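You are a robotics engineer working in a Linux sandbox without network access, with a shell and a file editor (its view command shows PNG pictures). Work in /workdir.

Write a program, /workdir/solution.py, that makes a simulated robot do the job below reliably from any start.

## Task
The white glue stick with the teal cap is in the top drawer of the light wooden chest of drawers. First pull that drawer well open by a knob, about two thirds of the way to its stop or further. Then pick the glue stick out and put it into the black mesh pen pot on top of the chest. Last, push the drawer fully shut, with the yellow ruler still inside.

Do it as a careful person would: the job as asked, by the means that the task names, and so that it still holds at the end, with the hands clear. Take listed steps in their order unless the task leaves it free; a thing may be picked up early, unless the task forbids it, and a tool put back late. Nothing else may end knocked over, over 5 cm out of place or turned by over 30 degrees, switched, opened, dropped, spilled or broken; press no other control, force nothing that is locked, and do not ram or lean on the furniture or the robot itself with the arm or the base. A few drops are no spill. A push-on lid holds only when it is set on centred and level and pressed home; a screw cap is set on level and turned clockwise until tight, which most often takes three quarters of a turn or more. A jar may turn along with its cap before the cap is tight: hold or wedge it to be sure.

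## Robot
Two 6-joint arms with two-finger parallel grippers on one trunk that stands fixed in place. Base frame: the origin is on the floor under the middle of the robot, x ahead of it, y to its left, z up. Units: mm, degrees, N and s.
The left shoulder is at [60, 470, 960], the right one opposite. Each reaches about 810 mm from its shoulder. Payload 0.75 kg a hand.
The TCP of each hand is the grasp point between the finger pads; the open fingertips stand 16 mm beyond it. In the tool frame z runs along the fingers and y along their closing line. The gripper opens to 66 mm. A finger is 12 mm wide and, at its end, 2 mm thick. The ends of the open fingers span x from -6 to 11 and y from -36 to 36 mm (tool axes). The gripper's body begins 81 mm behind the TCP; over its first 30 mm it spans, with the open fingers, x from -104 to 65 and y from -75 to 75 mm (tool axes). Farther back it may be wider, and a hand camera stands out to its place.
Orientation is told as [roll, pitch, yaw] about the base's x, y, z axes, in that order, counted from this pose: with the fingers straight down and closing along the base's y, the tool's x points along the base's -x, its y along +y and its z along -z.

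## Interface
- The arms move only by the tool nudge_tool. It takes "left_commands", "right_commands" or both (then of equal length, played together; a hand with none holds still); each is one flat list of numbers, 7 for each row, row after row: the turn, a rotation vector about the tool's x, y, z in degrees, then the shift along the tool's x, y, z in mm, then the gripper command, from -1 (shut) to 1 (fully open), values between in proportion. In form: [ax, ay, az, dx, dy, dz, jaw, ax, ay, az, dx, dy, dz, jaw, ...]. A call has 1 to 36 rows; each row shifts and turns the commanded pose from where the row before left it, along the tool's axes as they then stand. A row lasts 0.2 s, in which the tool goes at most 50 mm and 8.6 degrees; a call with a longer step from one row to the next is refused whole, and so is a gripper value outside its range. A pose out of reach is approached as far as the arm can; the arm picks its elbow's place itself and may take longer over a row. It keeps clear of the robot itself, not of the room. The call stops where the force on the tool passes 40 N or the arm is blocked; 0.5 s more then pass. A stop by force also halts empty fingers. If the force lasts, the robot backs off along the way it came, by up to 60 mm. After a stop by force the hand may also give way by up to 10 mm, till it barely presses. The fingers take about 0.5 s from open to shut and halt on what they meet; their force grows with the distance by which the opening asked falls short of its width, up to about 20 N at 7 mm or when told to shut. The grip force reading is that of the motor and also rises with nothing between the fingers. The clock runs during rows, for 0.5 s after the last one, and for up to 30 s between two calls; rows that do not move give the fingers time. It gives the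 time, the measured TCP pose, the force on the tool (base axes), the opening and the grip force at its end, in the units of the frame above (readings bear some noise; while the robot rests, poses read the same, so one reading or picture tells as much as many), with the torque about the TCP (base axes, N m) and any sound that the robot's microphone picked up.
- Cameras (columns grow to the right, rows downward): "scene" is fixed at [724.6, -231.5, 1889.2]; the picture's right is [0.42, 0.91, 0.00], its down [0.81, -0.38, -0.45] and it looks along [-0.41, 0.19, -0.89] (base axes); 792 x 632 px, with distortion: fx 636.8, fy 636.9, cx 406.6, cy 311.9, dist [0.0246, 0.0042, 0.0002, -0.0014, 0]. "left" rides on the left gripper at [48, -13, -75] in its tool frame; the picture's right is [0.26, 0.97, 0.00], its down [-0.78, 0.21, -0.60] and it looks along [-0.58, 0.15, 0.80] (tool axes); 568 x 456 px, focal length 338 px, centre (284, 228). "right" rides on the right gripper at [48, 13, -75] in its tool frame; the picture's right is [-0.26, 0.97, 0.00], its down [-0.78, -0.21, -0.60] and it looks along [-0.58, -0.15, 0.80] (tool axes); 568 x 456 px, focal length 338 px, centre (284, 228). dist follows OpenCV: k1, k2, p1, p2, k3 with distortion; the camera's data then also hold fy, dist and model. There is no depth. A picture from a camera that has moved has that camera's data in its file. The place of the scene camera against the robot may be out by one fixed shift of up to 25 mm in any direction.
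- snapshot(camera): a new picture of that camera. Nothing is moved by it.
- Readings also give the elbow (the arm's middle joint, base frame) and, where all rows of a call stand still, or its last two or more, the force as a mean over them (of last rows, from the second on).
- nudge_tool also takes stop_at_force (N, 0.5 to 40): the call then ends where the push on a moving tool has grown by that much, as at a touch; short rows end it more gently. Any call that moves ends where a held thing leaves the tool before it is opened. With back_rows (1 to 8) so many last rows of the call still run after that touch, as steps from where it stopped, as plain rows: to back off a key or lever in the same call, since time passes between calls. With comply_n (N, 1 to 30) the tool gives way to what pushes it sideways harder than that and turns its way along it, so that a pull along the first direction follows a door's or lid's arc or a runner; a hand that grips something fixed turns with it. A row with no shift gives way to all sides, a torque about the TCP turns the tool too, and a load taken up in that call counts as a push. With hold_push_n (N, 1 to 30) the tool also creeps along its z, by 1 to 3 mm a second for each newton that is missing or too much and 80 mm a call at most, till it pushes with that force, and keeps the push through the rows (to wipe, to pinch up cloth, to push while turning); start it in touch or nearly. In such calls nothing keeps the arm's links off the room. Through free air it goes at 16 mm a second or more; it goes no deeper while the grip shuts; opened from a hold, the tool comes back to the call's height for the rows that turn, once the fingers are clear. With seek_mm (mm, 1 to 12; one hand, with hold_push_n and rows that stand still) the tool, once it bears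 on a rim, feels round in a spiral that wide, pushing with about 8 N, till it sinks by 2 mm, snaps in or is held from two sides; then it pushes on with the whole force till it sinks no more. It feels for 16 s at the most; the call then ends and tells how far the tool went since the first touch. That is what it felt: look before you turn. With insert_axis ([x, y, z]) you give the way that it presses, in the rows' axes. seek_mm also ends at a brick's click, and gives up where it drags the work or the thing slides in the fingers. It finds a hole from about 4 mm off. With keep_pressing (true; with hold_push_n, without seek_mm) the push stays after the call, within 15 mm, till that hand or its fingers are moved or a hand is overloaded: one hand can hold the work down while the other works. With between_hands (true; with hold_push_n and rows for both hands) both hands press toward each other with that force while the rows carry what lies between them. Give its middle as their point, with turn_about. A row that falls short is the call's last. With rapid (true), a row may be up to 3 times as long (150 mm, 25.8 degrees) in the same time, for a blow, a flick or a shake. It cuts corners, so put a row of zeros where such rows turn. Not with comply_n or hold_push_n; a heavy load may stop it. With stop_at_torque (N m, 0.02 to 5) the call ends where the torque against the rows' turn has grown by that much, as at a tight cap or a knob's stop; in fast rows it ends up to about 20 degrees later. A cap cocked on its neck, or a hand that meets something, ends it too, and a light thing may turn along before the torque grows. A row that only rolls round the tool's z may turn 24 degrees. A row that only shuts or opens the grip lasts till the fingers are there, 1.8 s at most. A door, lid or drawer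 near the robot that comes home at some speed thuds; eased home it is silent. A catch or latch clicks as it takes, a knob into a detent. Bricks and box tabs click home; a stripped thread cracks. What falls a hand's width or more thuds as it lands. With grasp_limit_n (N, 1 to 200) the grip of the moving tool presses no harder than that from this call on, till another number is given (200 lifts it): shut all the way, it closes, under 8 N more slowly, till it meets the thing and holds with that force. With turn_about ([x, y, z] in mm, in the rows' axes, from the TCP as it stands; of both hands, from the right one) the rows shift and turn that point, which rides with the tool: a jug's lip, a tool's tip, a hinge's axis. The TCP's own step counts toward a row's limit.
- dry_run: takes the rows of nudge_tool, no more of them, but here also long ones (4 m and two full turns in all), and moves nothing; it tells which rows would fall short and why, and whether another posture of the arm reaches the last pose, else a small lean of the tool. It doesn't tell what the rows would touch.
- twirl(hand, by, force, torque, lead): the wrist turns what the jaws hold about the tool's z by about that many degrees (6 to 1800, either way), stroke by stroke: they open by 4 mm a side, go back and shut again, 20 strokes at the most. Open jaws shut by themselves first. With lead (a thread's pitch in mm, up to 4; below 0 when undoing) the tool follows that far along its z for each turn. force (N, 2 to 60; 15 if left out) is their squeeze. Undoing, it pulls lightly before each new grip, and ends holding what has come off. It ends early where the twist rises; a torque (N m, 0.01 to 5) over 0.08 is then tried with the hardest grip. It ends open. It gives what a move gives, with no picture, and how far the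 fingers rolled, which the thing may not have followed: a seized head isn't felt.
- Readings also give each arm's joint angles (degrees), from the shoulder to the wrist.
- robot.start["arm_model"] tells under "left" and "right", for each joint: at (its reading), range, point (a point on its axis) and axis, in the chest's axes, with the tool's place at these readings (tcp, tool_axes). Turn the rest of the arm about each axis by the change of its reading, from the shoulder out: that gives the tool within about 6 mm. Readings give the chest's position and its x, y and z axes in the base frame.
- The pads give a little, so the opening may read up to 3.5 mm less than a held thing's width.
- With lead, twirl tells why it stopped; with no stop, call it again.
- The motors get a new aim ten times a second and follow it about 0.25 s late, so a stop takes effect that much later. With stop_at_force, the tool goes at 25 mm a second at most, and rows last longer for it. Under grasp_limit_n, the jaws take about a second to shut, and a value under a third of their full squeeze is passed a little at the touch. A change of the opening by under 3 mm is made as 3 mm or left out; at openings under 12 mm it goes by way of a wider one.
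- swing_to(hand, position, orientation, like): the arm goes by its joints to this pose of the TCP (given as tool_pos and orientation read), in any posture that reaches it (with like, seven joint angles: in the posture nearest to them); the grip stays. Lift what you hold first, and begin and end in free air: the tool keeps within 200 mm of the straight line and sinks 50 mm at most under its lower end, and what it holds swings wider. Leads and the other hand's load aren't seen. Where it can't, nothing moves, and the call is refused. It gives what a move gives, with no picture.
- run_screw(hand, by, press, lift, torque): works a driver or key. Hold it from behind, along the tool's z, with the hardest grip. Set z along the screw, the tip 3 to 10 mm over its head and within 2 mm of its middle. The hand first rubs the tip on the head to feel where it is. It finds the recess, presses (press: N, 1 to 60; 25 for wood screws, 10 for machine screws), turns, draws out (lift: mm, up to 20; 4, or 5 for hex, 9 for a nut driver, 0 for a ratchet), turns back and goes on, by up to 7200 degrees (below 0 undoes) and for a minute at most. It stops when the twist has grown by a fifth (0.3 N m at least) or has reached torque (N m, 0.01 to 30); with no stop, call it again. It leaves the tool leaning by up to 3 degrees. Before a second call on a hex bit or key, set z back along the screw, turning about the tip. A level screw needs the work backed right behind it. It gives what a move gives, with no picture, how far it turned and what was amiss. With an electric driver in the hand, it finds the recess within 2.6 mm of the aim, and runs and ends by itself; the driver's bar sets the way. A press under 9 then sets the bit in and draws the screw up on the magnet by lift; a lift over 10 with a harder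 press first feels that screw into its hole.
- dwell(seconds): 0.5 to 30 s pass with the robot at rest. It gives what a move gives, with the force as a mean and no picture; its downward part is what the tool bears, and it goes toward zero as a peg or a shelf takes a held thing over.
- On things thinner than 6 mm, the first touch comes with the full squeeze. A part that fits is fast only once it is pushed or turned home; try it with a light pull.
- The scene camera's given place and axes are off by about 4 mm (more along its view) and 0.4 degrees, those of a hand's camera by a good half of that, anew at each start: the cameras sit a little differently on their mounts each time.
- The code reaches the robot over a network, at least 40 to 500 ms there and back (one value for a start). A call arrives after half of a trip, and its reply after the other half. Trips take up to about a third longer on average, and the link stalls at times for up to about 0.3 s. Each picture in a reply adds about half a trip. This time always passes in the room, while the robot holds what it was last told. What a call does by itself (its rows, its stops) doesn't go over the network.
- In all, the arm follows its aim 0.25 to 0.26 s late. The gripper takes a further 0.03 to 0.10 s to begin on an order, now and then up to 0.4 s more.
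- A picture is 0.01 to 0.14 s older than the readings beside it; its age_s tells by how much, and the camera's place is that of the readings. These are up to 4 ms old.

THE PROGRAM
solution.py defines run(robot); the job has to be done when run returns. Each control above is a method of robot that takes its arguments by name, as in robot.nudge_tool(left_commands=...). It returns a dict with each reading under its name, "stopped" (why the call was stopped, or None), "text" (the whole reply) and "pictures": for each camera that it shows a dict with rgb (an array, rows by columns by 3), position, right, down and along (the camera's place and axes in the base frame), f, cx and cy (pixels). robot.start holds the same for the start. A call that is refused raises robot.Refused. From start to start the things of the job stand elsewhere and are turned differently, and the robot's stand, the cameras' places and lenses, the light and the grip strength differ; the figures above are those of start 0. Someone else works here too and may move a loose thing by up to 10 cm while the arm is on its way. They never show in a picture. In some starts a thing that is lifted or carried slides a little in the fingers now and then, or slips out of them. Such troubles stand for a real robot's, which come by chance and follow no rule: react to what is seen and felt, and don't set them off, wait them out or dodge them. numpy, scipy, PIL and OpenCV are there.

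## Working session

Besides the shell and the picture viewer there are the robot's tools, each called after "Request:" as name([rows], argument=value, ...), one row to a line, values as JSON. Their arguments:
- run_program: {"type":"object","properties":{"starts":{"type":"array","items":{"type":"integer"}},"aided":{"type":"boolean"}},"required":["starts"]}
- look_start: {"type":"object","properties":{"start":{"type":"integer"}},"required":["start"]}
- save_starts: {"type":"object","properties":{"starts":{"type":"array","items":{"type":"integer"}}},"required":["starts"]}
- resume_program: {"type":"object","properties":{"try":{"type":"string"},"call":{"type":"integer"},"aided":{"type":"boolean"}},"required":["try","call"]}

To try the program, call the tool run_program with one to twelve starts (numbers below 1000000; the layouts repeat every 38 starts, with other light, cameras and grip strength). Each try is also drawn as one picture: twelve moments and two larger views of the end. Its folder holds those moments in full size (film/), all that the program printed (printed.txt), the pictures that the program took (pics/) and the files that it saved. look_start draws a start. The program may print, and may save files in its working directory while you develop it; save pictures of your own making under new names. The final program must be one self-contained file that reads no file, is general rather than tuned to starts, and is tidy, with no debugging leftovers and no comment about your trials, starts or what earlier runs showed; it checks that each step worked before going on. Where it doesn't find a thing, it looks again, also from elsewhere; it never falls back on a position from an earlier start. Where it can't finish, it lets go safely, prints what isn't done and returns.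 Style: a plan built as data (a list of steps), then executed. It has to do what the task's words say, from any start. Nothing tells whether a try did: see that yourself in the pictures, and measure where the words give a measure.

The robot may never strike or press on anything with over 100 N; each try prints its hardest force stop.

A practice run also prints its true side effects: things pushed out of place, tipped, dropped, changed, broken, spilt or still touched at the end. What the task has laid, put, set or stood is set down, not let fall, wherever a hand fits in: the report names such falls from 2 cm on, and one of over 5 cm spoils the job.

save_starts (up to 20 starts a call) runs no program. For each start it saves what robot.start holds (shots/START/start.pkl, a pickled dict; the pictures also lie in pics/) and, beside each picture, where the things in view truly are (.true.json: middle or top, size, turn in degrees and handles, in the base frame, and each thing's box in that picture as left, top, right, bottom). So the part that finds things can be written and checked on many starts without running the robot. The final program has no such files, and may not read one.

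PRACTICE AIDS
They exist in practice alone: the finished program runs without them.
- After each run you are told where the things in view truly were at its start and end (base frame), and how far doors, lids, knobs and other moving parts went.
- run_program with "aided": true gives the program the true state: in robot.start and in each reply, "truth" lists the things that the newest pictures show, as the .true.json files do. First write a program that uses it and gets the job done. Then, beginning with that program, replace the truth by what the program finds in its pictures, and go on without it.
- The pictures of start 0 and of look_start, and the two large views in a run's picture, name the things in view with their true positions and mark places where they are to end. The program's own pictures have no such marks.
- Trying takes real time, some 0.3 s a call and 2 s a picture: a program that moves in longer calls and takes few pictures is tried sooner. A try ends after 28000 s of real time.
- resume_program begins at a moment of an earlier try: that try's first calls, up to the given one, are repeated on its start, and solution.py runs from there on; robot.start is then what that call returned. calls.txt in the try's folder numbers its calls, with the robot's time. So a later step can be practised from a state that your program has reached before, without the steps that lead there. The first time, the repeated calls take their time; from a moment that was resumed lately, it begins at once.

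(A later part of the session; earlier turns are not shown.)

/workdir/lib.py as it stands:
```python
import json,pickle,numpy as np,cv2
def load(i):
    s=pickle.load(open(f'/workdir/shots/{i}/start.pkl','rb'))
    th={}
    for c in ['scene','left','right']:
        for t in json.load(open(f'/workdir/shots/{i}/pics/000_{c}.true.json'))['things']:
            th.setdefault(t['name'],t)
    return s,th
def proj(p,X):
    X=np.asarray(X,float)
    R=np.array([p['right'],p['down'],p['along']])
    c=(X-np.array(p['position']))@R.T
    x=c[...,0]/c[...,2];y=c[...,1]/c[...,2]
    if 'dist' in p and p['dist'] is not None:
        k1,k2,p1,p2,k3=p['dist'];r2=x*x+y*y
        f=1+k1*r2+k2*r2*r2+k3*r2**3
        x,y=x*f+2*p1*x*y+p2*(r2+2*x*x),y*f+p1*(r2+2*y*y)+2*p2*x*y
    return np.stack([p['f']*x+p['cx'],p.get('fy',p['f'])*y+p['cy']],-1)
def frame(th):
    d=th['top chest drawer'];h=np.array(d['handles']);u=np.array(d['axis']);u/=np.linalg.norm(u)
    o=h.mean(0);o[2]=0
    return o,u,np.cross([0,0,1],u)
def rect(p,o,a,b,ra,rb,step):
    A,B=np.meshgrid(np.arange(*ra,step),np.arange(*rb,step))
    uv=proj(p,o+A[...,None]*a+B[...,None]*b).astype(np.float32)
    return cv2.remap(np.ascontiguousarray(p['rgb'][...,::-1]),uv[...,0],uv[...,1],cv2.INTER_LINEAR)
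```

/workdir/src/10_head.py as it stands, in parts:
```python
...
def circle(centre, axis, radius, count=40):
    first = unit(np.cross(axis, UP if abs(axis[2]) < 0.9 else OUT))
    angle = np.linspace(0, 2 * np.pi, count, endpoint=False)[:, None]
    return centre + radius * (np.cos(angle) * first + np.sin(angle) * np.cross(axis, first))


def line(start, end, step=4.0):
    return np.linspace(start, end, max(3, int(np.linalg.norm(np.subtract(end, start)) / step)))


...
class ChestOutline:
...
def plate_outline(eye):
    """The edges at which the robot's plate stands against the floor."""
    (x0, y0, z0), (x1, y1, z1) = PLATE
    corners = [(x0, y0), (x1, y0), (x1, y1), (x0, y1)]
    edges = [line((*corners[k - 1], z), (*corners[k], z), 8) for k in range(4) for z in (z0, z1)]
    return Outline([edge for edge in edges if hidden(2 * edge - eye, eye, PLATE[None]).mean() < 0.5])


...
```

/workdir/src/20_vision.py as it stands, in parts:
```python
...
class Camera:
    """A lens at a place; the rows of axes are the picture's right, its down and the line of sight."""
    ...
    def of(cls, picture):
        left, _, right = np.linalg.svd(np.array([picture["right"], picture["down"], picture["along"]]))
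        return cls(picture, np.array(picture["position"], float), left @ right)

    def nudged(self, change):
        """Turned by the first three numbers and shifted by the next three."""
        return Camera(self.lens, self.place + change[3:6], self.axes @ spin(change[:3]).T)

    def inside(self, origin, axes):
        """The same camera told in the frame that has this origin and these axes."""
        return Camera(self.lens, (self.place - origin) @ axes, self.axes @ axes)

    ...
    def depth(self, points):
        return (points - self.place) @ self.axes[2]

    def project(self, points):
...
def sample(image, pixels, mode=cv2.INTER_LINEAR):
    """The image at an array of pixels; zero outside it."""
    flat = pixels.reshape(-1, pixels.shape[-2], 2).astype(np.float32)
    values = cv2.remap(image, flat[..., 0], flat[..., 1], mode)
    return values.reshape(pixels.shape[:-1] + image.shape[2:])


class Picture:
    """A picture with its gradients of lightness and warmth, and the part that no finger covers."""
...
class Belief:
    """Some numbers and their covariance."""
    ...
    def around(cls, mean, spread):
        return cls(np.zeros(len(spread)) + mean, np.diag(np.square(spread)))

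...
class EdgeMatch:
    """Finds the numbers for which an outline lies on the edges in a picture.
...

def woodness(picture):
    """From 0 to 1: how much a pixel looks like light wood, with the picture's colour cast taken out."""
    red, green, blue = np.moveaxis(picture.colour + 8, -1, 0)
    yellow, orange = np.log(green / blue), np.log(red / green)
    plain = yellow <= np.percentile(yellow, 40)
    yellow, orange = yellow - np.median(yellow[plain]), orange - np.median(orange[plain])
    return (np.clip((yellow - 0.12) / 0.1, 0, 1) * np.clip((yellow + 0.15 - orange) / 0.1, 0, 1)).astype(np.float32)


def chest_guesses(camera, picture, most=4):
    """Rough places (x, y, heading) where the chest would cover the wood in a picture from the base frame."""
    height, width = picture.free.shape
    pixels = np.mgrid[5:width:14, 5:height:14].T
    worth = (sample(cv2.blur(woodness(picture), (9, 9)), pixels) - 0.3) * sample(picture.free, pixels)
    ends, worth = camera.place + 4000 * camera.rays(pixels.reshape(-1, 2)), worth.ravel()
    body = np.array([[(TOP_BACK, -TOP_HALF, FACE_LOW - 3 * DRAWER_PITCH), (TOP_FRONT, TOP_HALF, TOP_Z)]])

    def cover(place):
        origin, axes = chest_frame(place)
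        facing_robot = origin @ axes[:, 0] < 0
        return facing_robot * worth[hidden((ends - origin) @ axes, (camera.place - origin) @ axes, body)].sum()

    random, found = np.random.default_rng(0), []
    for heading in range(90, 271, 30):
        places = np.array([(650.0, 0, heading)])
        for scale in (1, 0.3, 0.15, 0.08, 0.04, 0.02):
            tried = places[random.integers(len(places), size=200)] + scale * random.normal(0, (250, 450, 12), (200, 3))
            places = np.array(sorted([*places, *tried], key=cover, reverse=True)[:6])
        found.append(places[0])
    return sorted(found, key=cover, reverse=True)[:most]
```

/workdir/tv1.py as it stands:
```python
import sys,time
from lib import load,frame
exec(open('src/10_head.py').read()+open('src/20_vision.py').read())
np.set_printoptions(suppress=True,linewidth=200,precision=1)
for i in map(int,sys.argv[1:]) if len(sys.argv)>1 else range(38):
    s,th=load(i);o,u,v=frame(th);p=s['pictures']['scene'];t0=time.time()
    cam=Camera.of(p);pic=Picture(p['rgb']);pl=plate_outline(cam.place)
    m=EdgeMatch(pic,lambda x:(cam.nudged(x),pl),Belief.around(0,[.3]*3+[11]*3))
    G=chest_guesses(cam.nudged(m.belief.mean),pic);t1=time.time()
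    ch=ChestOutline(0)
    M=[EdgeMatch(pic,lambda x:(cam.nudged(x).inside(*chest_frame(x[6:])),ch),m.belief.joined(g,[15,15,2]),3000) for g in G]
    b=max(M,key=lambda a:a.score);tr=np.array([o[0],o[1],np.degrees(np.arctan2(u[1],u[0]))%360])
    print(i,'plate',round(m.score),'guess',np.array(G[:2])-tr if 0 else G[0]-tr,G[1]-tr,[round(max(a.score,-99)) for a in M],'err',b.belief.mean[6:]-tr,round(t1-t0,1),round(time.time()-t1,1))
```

View /workdir/v/a.png

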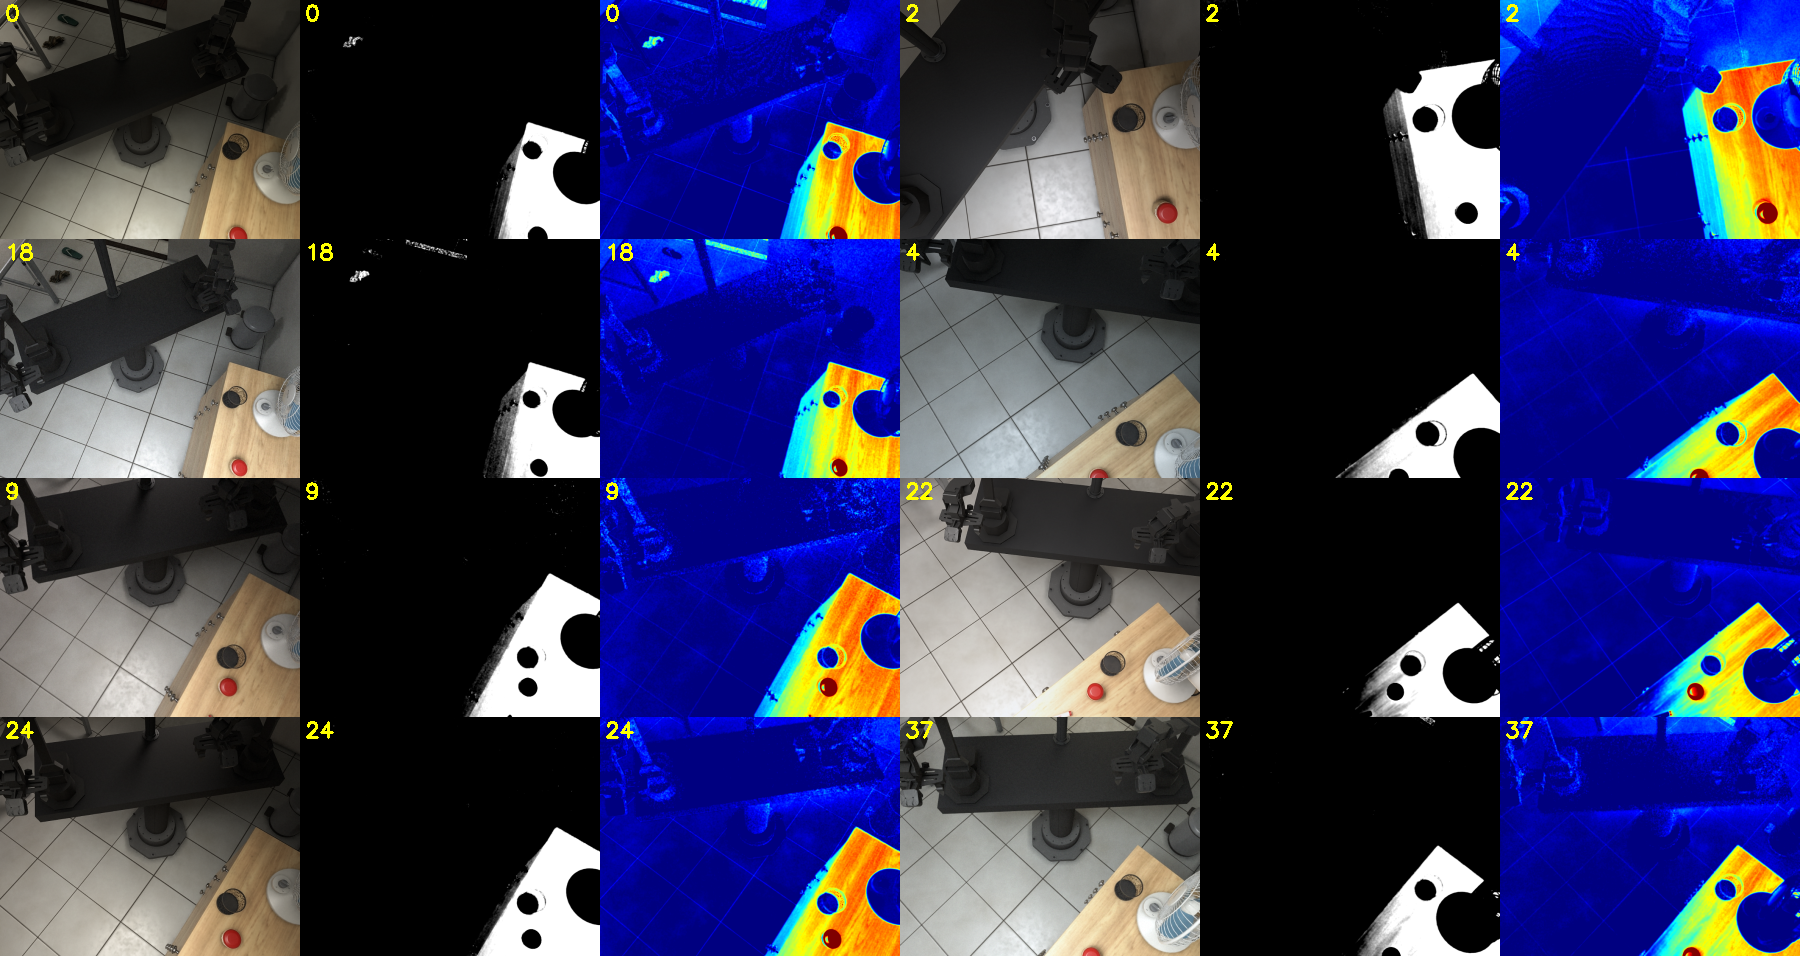

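```bash
cd /workdir; python3 - <<'EOF'
v=open('src/20_vision.py').read()
old=v[v.index('def woodness'):v.index('def chest_guesses')]
new='''def woodness(picture):
    """From 0 to 1: how much yellower a pixel is than the grey things in the picture."""
    red, green, blue = np.moveaxis(picture.colour + 15, -1, 0)
    yellow = np.log(red * green / blue ** 2)
    return np.clip((yellow - np.percentile(yellow, 30) - 0.09) / 0.08, 0, 1).astype(np.float32)


'''
v=v.replace(old,new).replace('pixels) - 0.3)','pixels) - 0.4)')
open('src/20_vision.py','w').write(v)
EOF
(python3 tv1.py $(seq 0 18) > /tmp/a1 &  python3 tv1.py $(seq 19 37) > /tmp/a2; wait; cat /tmp/a1 /tmp/a2)
```

```text
0 plate 91 guess [-3.9  4.4 -1.1] [-2.9  9.  -0.5] [57, 57, 38, 53] err [1.  3.2 0.2] 2.5 1.7
1 plate 38 guess [-2.1 27.3  0.5] [-3.4 28.3  0.4] [75, 75, 45, 10] err [ 0.2 18.6  0.2] 2.4 2.2
2 plate 43 guess [-155.4  218.   -12. ] [-159.3  219.6  -12.5] [0, 0, 1, -6] err [-179.1  202.8   -9.8] 2.5 3.0
3 plate 117 guess [-9.7  3.6 -0.2] [-6.8  3.7  0.2] [46, 47, 42, 15] err [-1.2 -0.5  0.1] 2.5 1.6
4 plate 55 guess [ 4.  14.9  0.4] [ 5.5 15.6  0.6] [63, 63, 60, 28] err [2.9 9.2 0.3] 2.5 1.7
5 plate 74 guess [2.2 5.  0.3] [ 1.   6.2 -0. ] [76, 76, 66, 38] err [-0.  -2.4  0.1] 2.5 1.9
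6 plate 78 guess [ 0.9  9.3 -1.3] [-2.5  8.9 -1.7] [56, 56, 40, -2] err [-0.2  3.2  0.1] 2.6 1.8
7 plate 58 guess [-24.7  27.    0.5] [-25.3  28.1   0.6] [45, 45, 44, 42] err [-21.2  27.3  -0. ] 2.5 1.6
8 plate 26 guess [-23.8  11.   -0.4] [-24.4   7.4  -0.1] [112, 112, 94, 3] err [-0.9 -6.9  0.1] 2.5 2.0
9 plate 94 guess [-0.1  6.4  0. ] [-1.4  6.8  0.6] [63, 63, 60, 9] err [-0.1  1.3  0.1] 2.5 2.0
10 plate 72 guess [-4.   3.3  0.6] [-8.2  5.2 -0.5] [86, 87, 84, 83] err [-0.1  2.4  0. ] 2.6 1.8
11 plate 91 guess [-4.1 -0.1  0.5] [-4.9 -0.3  0.2] [69, 69, 69, 0] err [-0.2  2.8  0.1] 2.7 1.9
12 plate 88 guess [-5.1  7.9 -0.9] [-5.   8.7 -1.2] [45, 45, 13, 4] err [-0.1  1.7  0.3] 2.8 2.2
13 plate 67 guess [4.6 4.6 0.8] [8.4 6.2 0.8] [110, 110, 101, -13] err [0.3 3.5 0.1] 2.8 2.3
14 plate 79 guess [-15.8   6.1  -3.4] [-13.8   5.5  -2.8] [47, 48, 49, 5] err [-0.6  0.6  0. ] 2.8 2.0
15 plate 67 guess [5.9 1.2 0.3] [ 1.6 -2.1  0.3] [114, 114, 110, 106] err [1.2 3.4 0. ] 2.6 2.0
16 plate 53 guess [-1.7 12.4  0.3] [ 0.1 13.8  0. ] [51, 55, 0, 8] err [-17.2 -14.5   0.1] 2.6 2.2
17 plate 57 guess [ 11.  583.9 -91.9] [ 28.4 573.1 -95.1] [51, 45, 51, 57] err [-0.8  0.4  0.2] 2.5 1.7
18 plate 90 guess [-4.   9.6 -0.7] [-0.1  9.   0.1] [55, 55, 49, 50] err [0.2 4.3 0.2] 2.6 1.8
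19 plate 59 guess [-1.8  2.1  1.2] [-2.8  0.2  1.6] [91, 91, 85, -7] err [1.1 5.9 0.1] 2.5 2.1
20 plate 29 guess [-48.9  65.3  -0.8] [-58.   82.9  -2.1] [60, 61, 32, -6] err [-46.2  68.5   0. ] 2.4 2.8
21 plate 92 guess [-0.8  2.7  0.1] [ 0.8  2.9 -0.4] [127, 127, 119, -2] err [ 0.2 -0.  -0. ] 2.5 1.8
22 plate 103 guess [ 7.  -1.4  5.1] [ 6.6 -0.1  3.9] [28, 30, 21, 21] err [-0.  -1.   0.2] 2.5 1.5
23 plate 96 guess [-14.1   4.8  -1. ] [-9.7  3.3 -0.6] [43, 44, 43, 41] err [-0.6  0.5  0.1] 2.5 1.8
24 plate 104 guess [-1.1  8.7 -0.3] [-1.7 12.3  0.2] [71, 70, 27, 31] err [ 1.5 -1.3  0.1] 2.5 1.8
25 plate 64 guess [-0.9 -8.  -0.1] [-4.3 -7.7 -0.7] [107, 107, 100, -15] err [-0.5  0.6 -0.1] 2.5 2.0
26 plate 80 guess [-7.4  7.1 -1.7] [-4.4  5.8 -1. ] [51, 52, 8, 3] err [0.3 3.6 0.3] 2.5 2.0
27 plate 62 guess [-1.7  2.8  0.3] [0.6 1.2 0.2] [91, 91, 63, 76] err [ 0.9 -1.3  0.2] 2.4 2.1
28 plate 49 guess [18.3 -1.6  1.2] [14.1 -7.2  2.6] [78, 77, 77, -10] err [1.3 2.8 0.2] 2.5 2.0
29 plate 29 guess [-5.7 14.4 -0.4] [ 4.2 -8.7  3.1] [104, 102, 104, 95] err [-0.2  3.2  0.2] 2.7 2.3
30 plate 95 guess [-3.4 12.  -0.4] [ 0.4 10.5  0.5] [63, 63, 58, 41] err [0.1 2.  0.1] 2.8 2.0
31 plate 43 guess [ -0.7 -10.3  -0.1] [ -0.8 -12.7   0.3] [80, 80, 47, 47] err [  2.6 -16.4   0.2] 2.8 1.9
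32 plate 63 guess [ 1.2 14.6  0.2] [ 1.8 13.8  0.5] [90, 90, 85, 83] err [-0.4  3.7  0.1] 2.8 2.3
33 plate 75 guess [ 0.8  0.5 -1.3] [-11.6   1.4  -3.1] [52, 50, 6, 43] err [ 0.7 -2.6  0.1] 2.7 2.0
34 plate 54 guess [ 0.6  1.2 -0.3] [-3.7  4.4 -0.7] [46, 45, 27, 2] err [-1.4 -3.3  0.3] 2.7 2.0
35 plate 55 guess [ 1.1  8.9 -0.5] [2.9 8.7 0.2] [110, 110, 106, 78] err [0.4 2.  0.1] 2.6 2.0
36 plate 73 guess [-6.2  6.9  0.3] [-8.3  3.2  0.6] [76, 76, 73, 19] err [-0.2  1.8  0.1] 2.5 1.6
37 plate 111 guess [-10.1  -3.4  -1. ] [1.9 6.1 1.6] [52, 52, 52, 24] err [-0.5 -2.  -0.1] 2.6 1.6
```

```bash
cd /workdir; cat >> lib.py <<'EOF'
def draw(rgb,camera,outline,col=(0,255,0),im=None,scale=2,hid=None):
    if im is None: im=cv2.resize(np.ascontiguousarray(rgb[...,::-1]),None,fx=scale,fy=scale,interpolation=cv2.INTER_CUBIC)
    P=outline.points;ok=camera.depth(P)>20
    if hid is not None: ok&=~hid(P,camera.place,outline.boxes)
    for x,y in (camera.project(P[ok])+.5)*scale-.5:
        if 0<=x<im.shape[1] and 0<=y<im.shape[0]: cv2.circle(im,(int(round(x)),int(round(y))),1 if scale>1 else 0,col,-1)
    return im
EOF
cat > t12.py <<'EOF'
from lib import *
exec(open('src/10_head.py').read()+open('src/20_vision.py').read())
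s,th=load(16);o,u,v=frame(th);p=s['pictures']['scene']
cam=Camera.of(p);pic=Picture(p['rgb']);pl=plate_outline(cam.place)
m=EdgeMatch(pic,lambda x:(cam.nudged(x),pl),Belief.around(0,[.3]*3+[11]*3));print(m.belief.mean,m.score)
c=cam.nudged(m.belief.mean)
im=draw((255*(p['rgb']/255)**.6).astype(np.uint8),c,pl)
draw(None,c.inside(o,np.column_stack([u,v,[0,0,1]])),ChestOutline(0),(0,0,255),im,hid=hidden)
cv2.imwrite('v/a.png',im)
EOF
python3 t12.py
```

```text
[ -0.05980693   0.1813592   -0.21372069 -13.19492246   0.93420174
   0.66633278] 53.21842366051679
```

View /workdir/v/a.png

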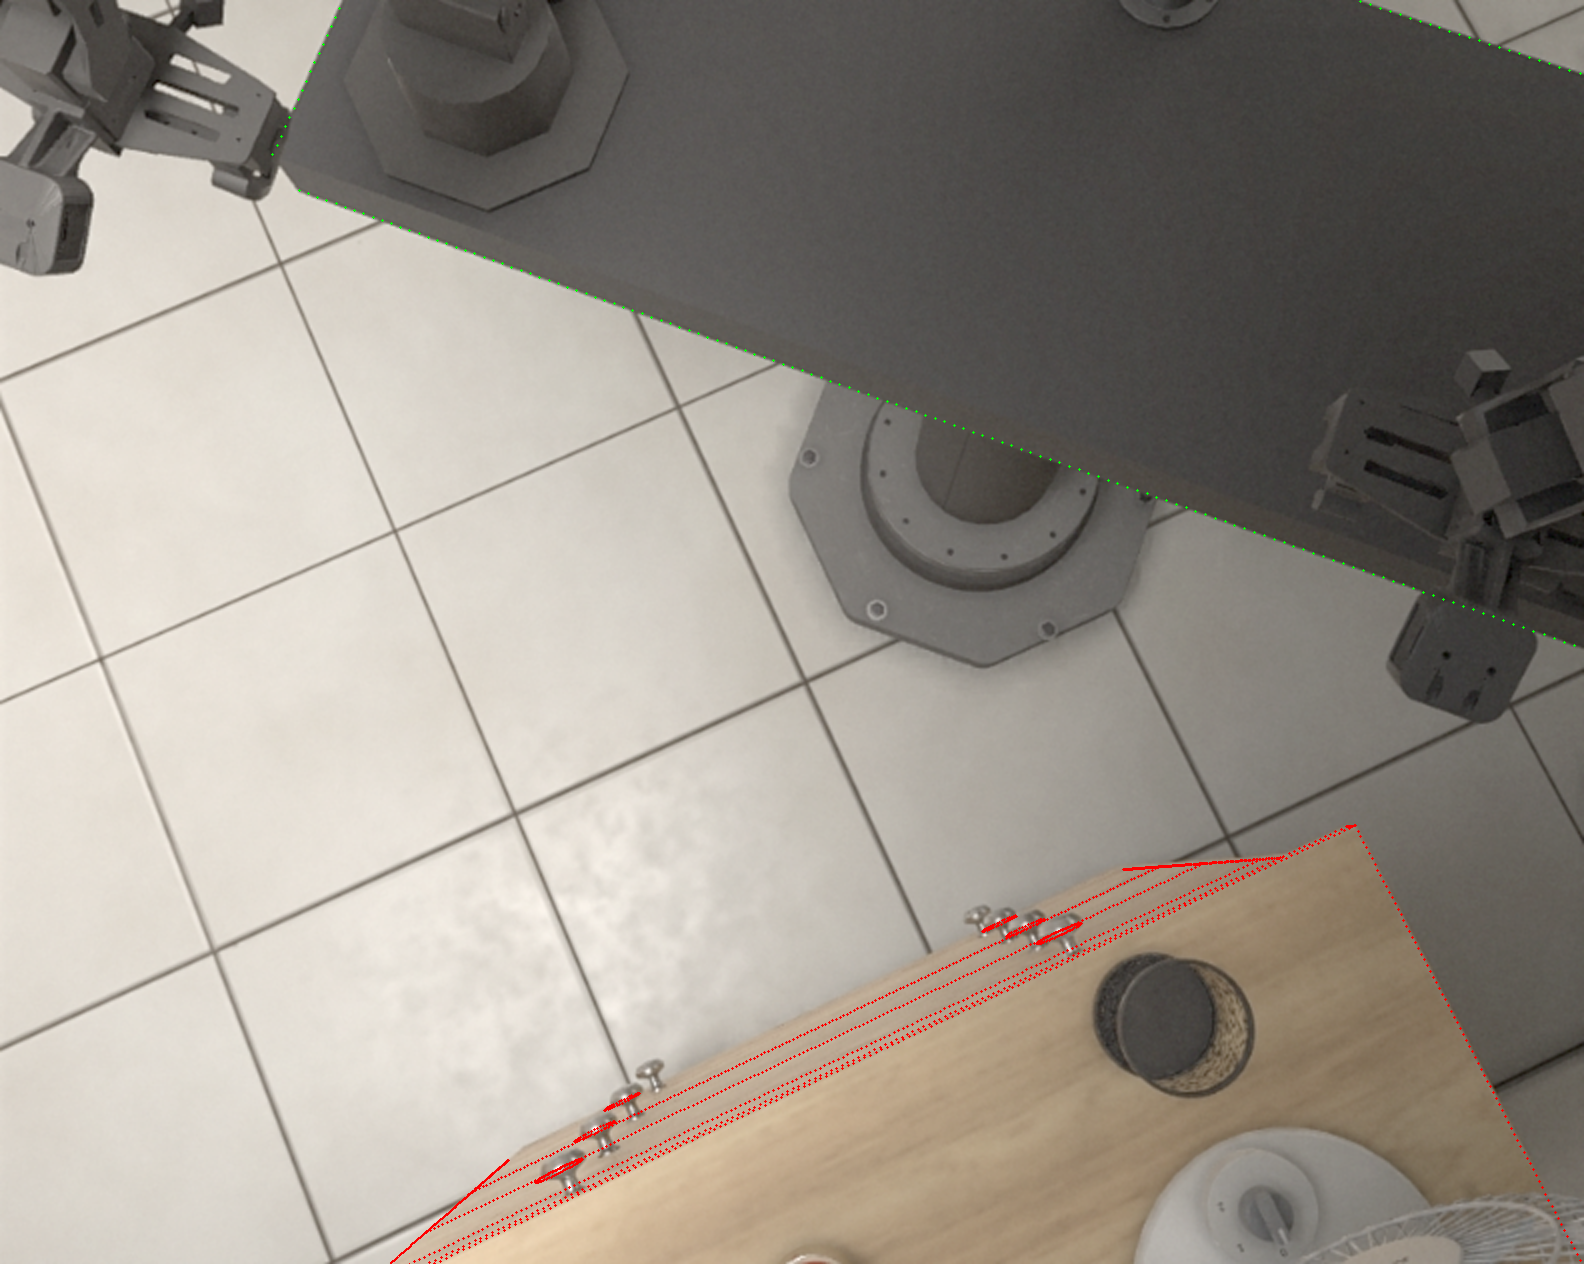

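```bash
cd /workdir; cat > t13.py <<'EOF'
from lib import *
exec(open('src/10_head.py').read()+open('src/20_vision.py').read())
ims=[]
for i in (17,0,23):
    s,th=load(i);o,u,v=frame(th);p=s['pictures']['scene']
    cam=Camera.of(p);pic=Picture(p['rgb']);Rm=np.column_stack([u,v,[0,0,1]]);ch=ChestOutline(0);pl=plate_outline(cam.place)
    m=EdgeMatch(pic,lambda x:(cam.nudged(x),pl),Belief.around(0,[.3]*3+[11]*3))
    m=EdgeMatch(pic,lambda x:(cam.nudged(x).inside(o,Rm),ch),m.belief,0)
    c=cam.nudged(m.belief.mean).inside(o,Rm)
    V,Z=np.meshgrid(np.arange(-450,100.),np.arange(920,-80,-1.))
    im=sample((255*(p['rgb'][...,::-1]/255)**.6).astype(np.uint8),c.project(np.stack([V*0-23,V,Z],-1)))
    for z in (0,129,317,505,693): cv2.line(im,(0,920-z),(40,920-z),(0,0,255),1)
    ims.append(im)
cv2.imwrite('v/a.png',np.hstack(ims))
EOF
python3 t13.py
```

```text
(no output)
```

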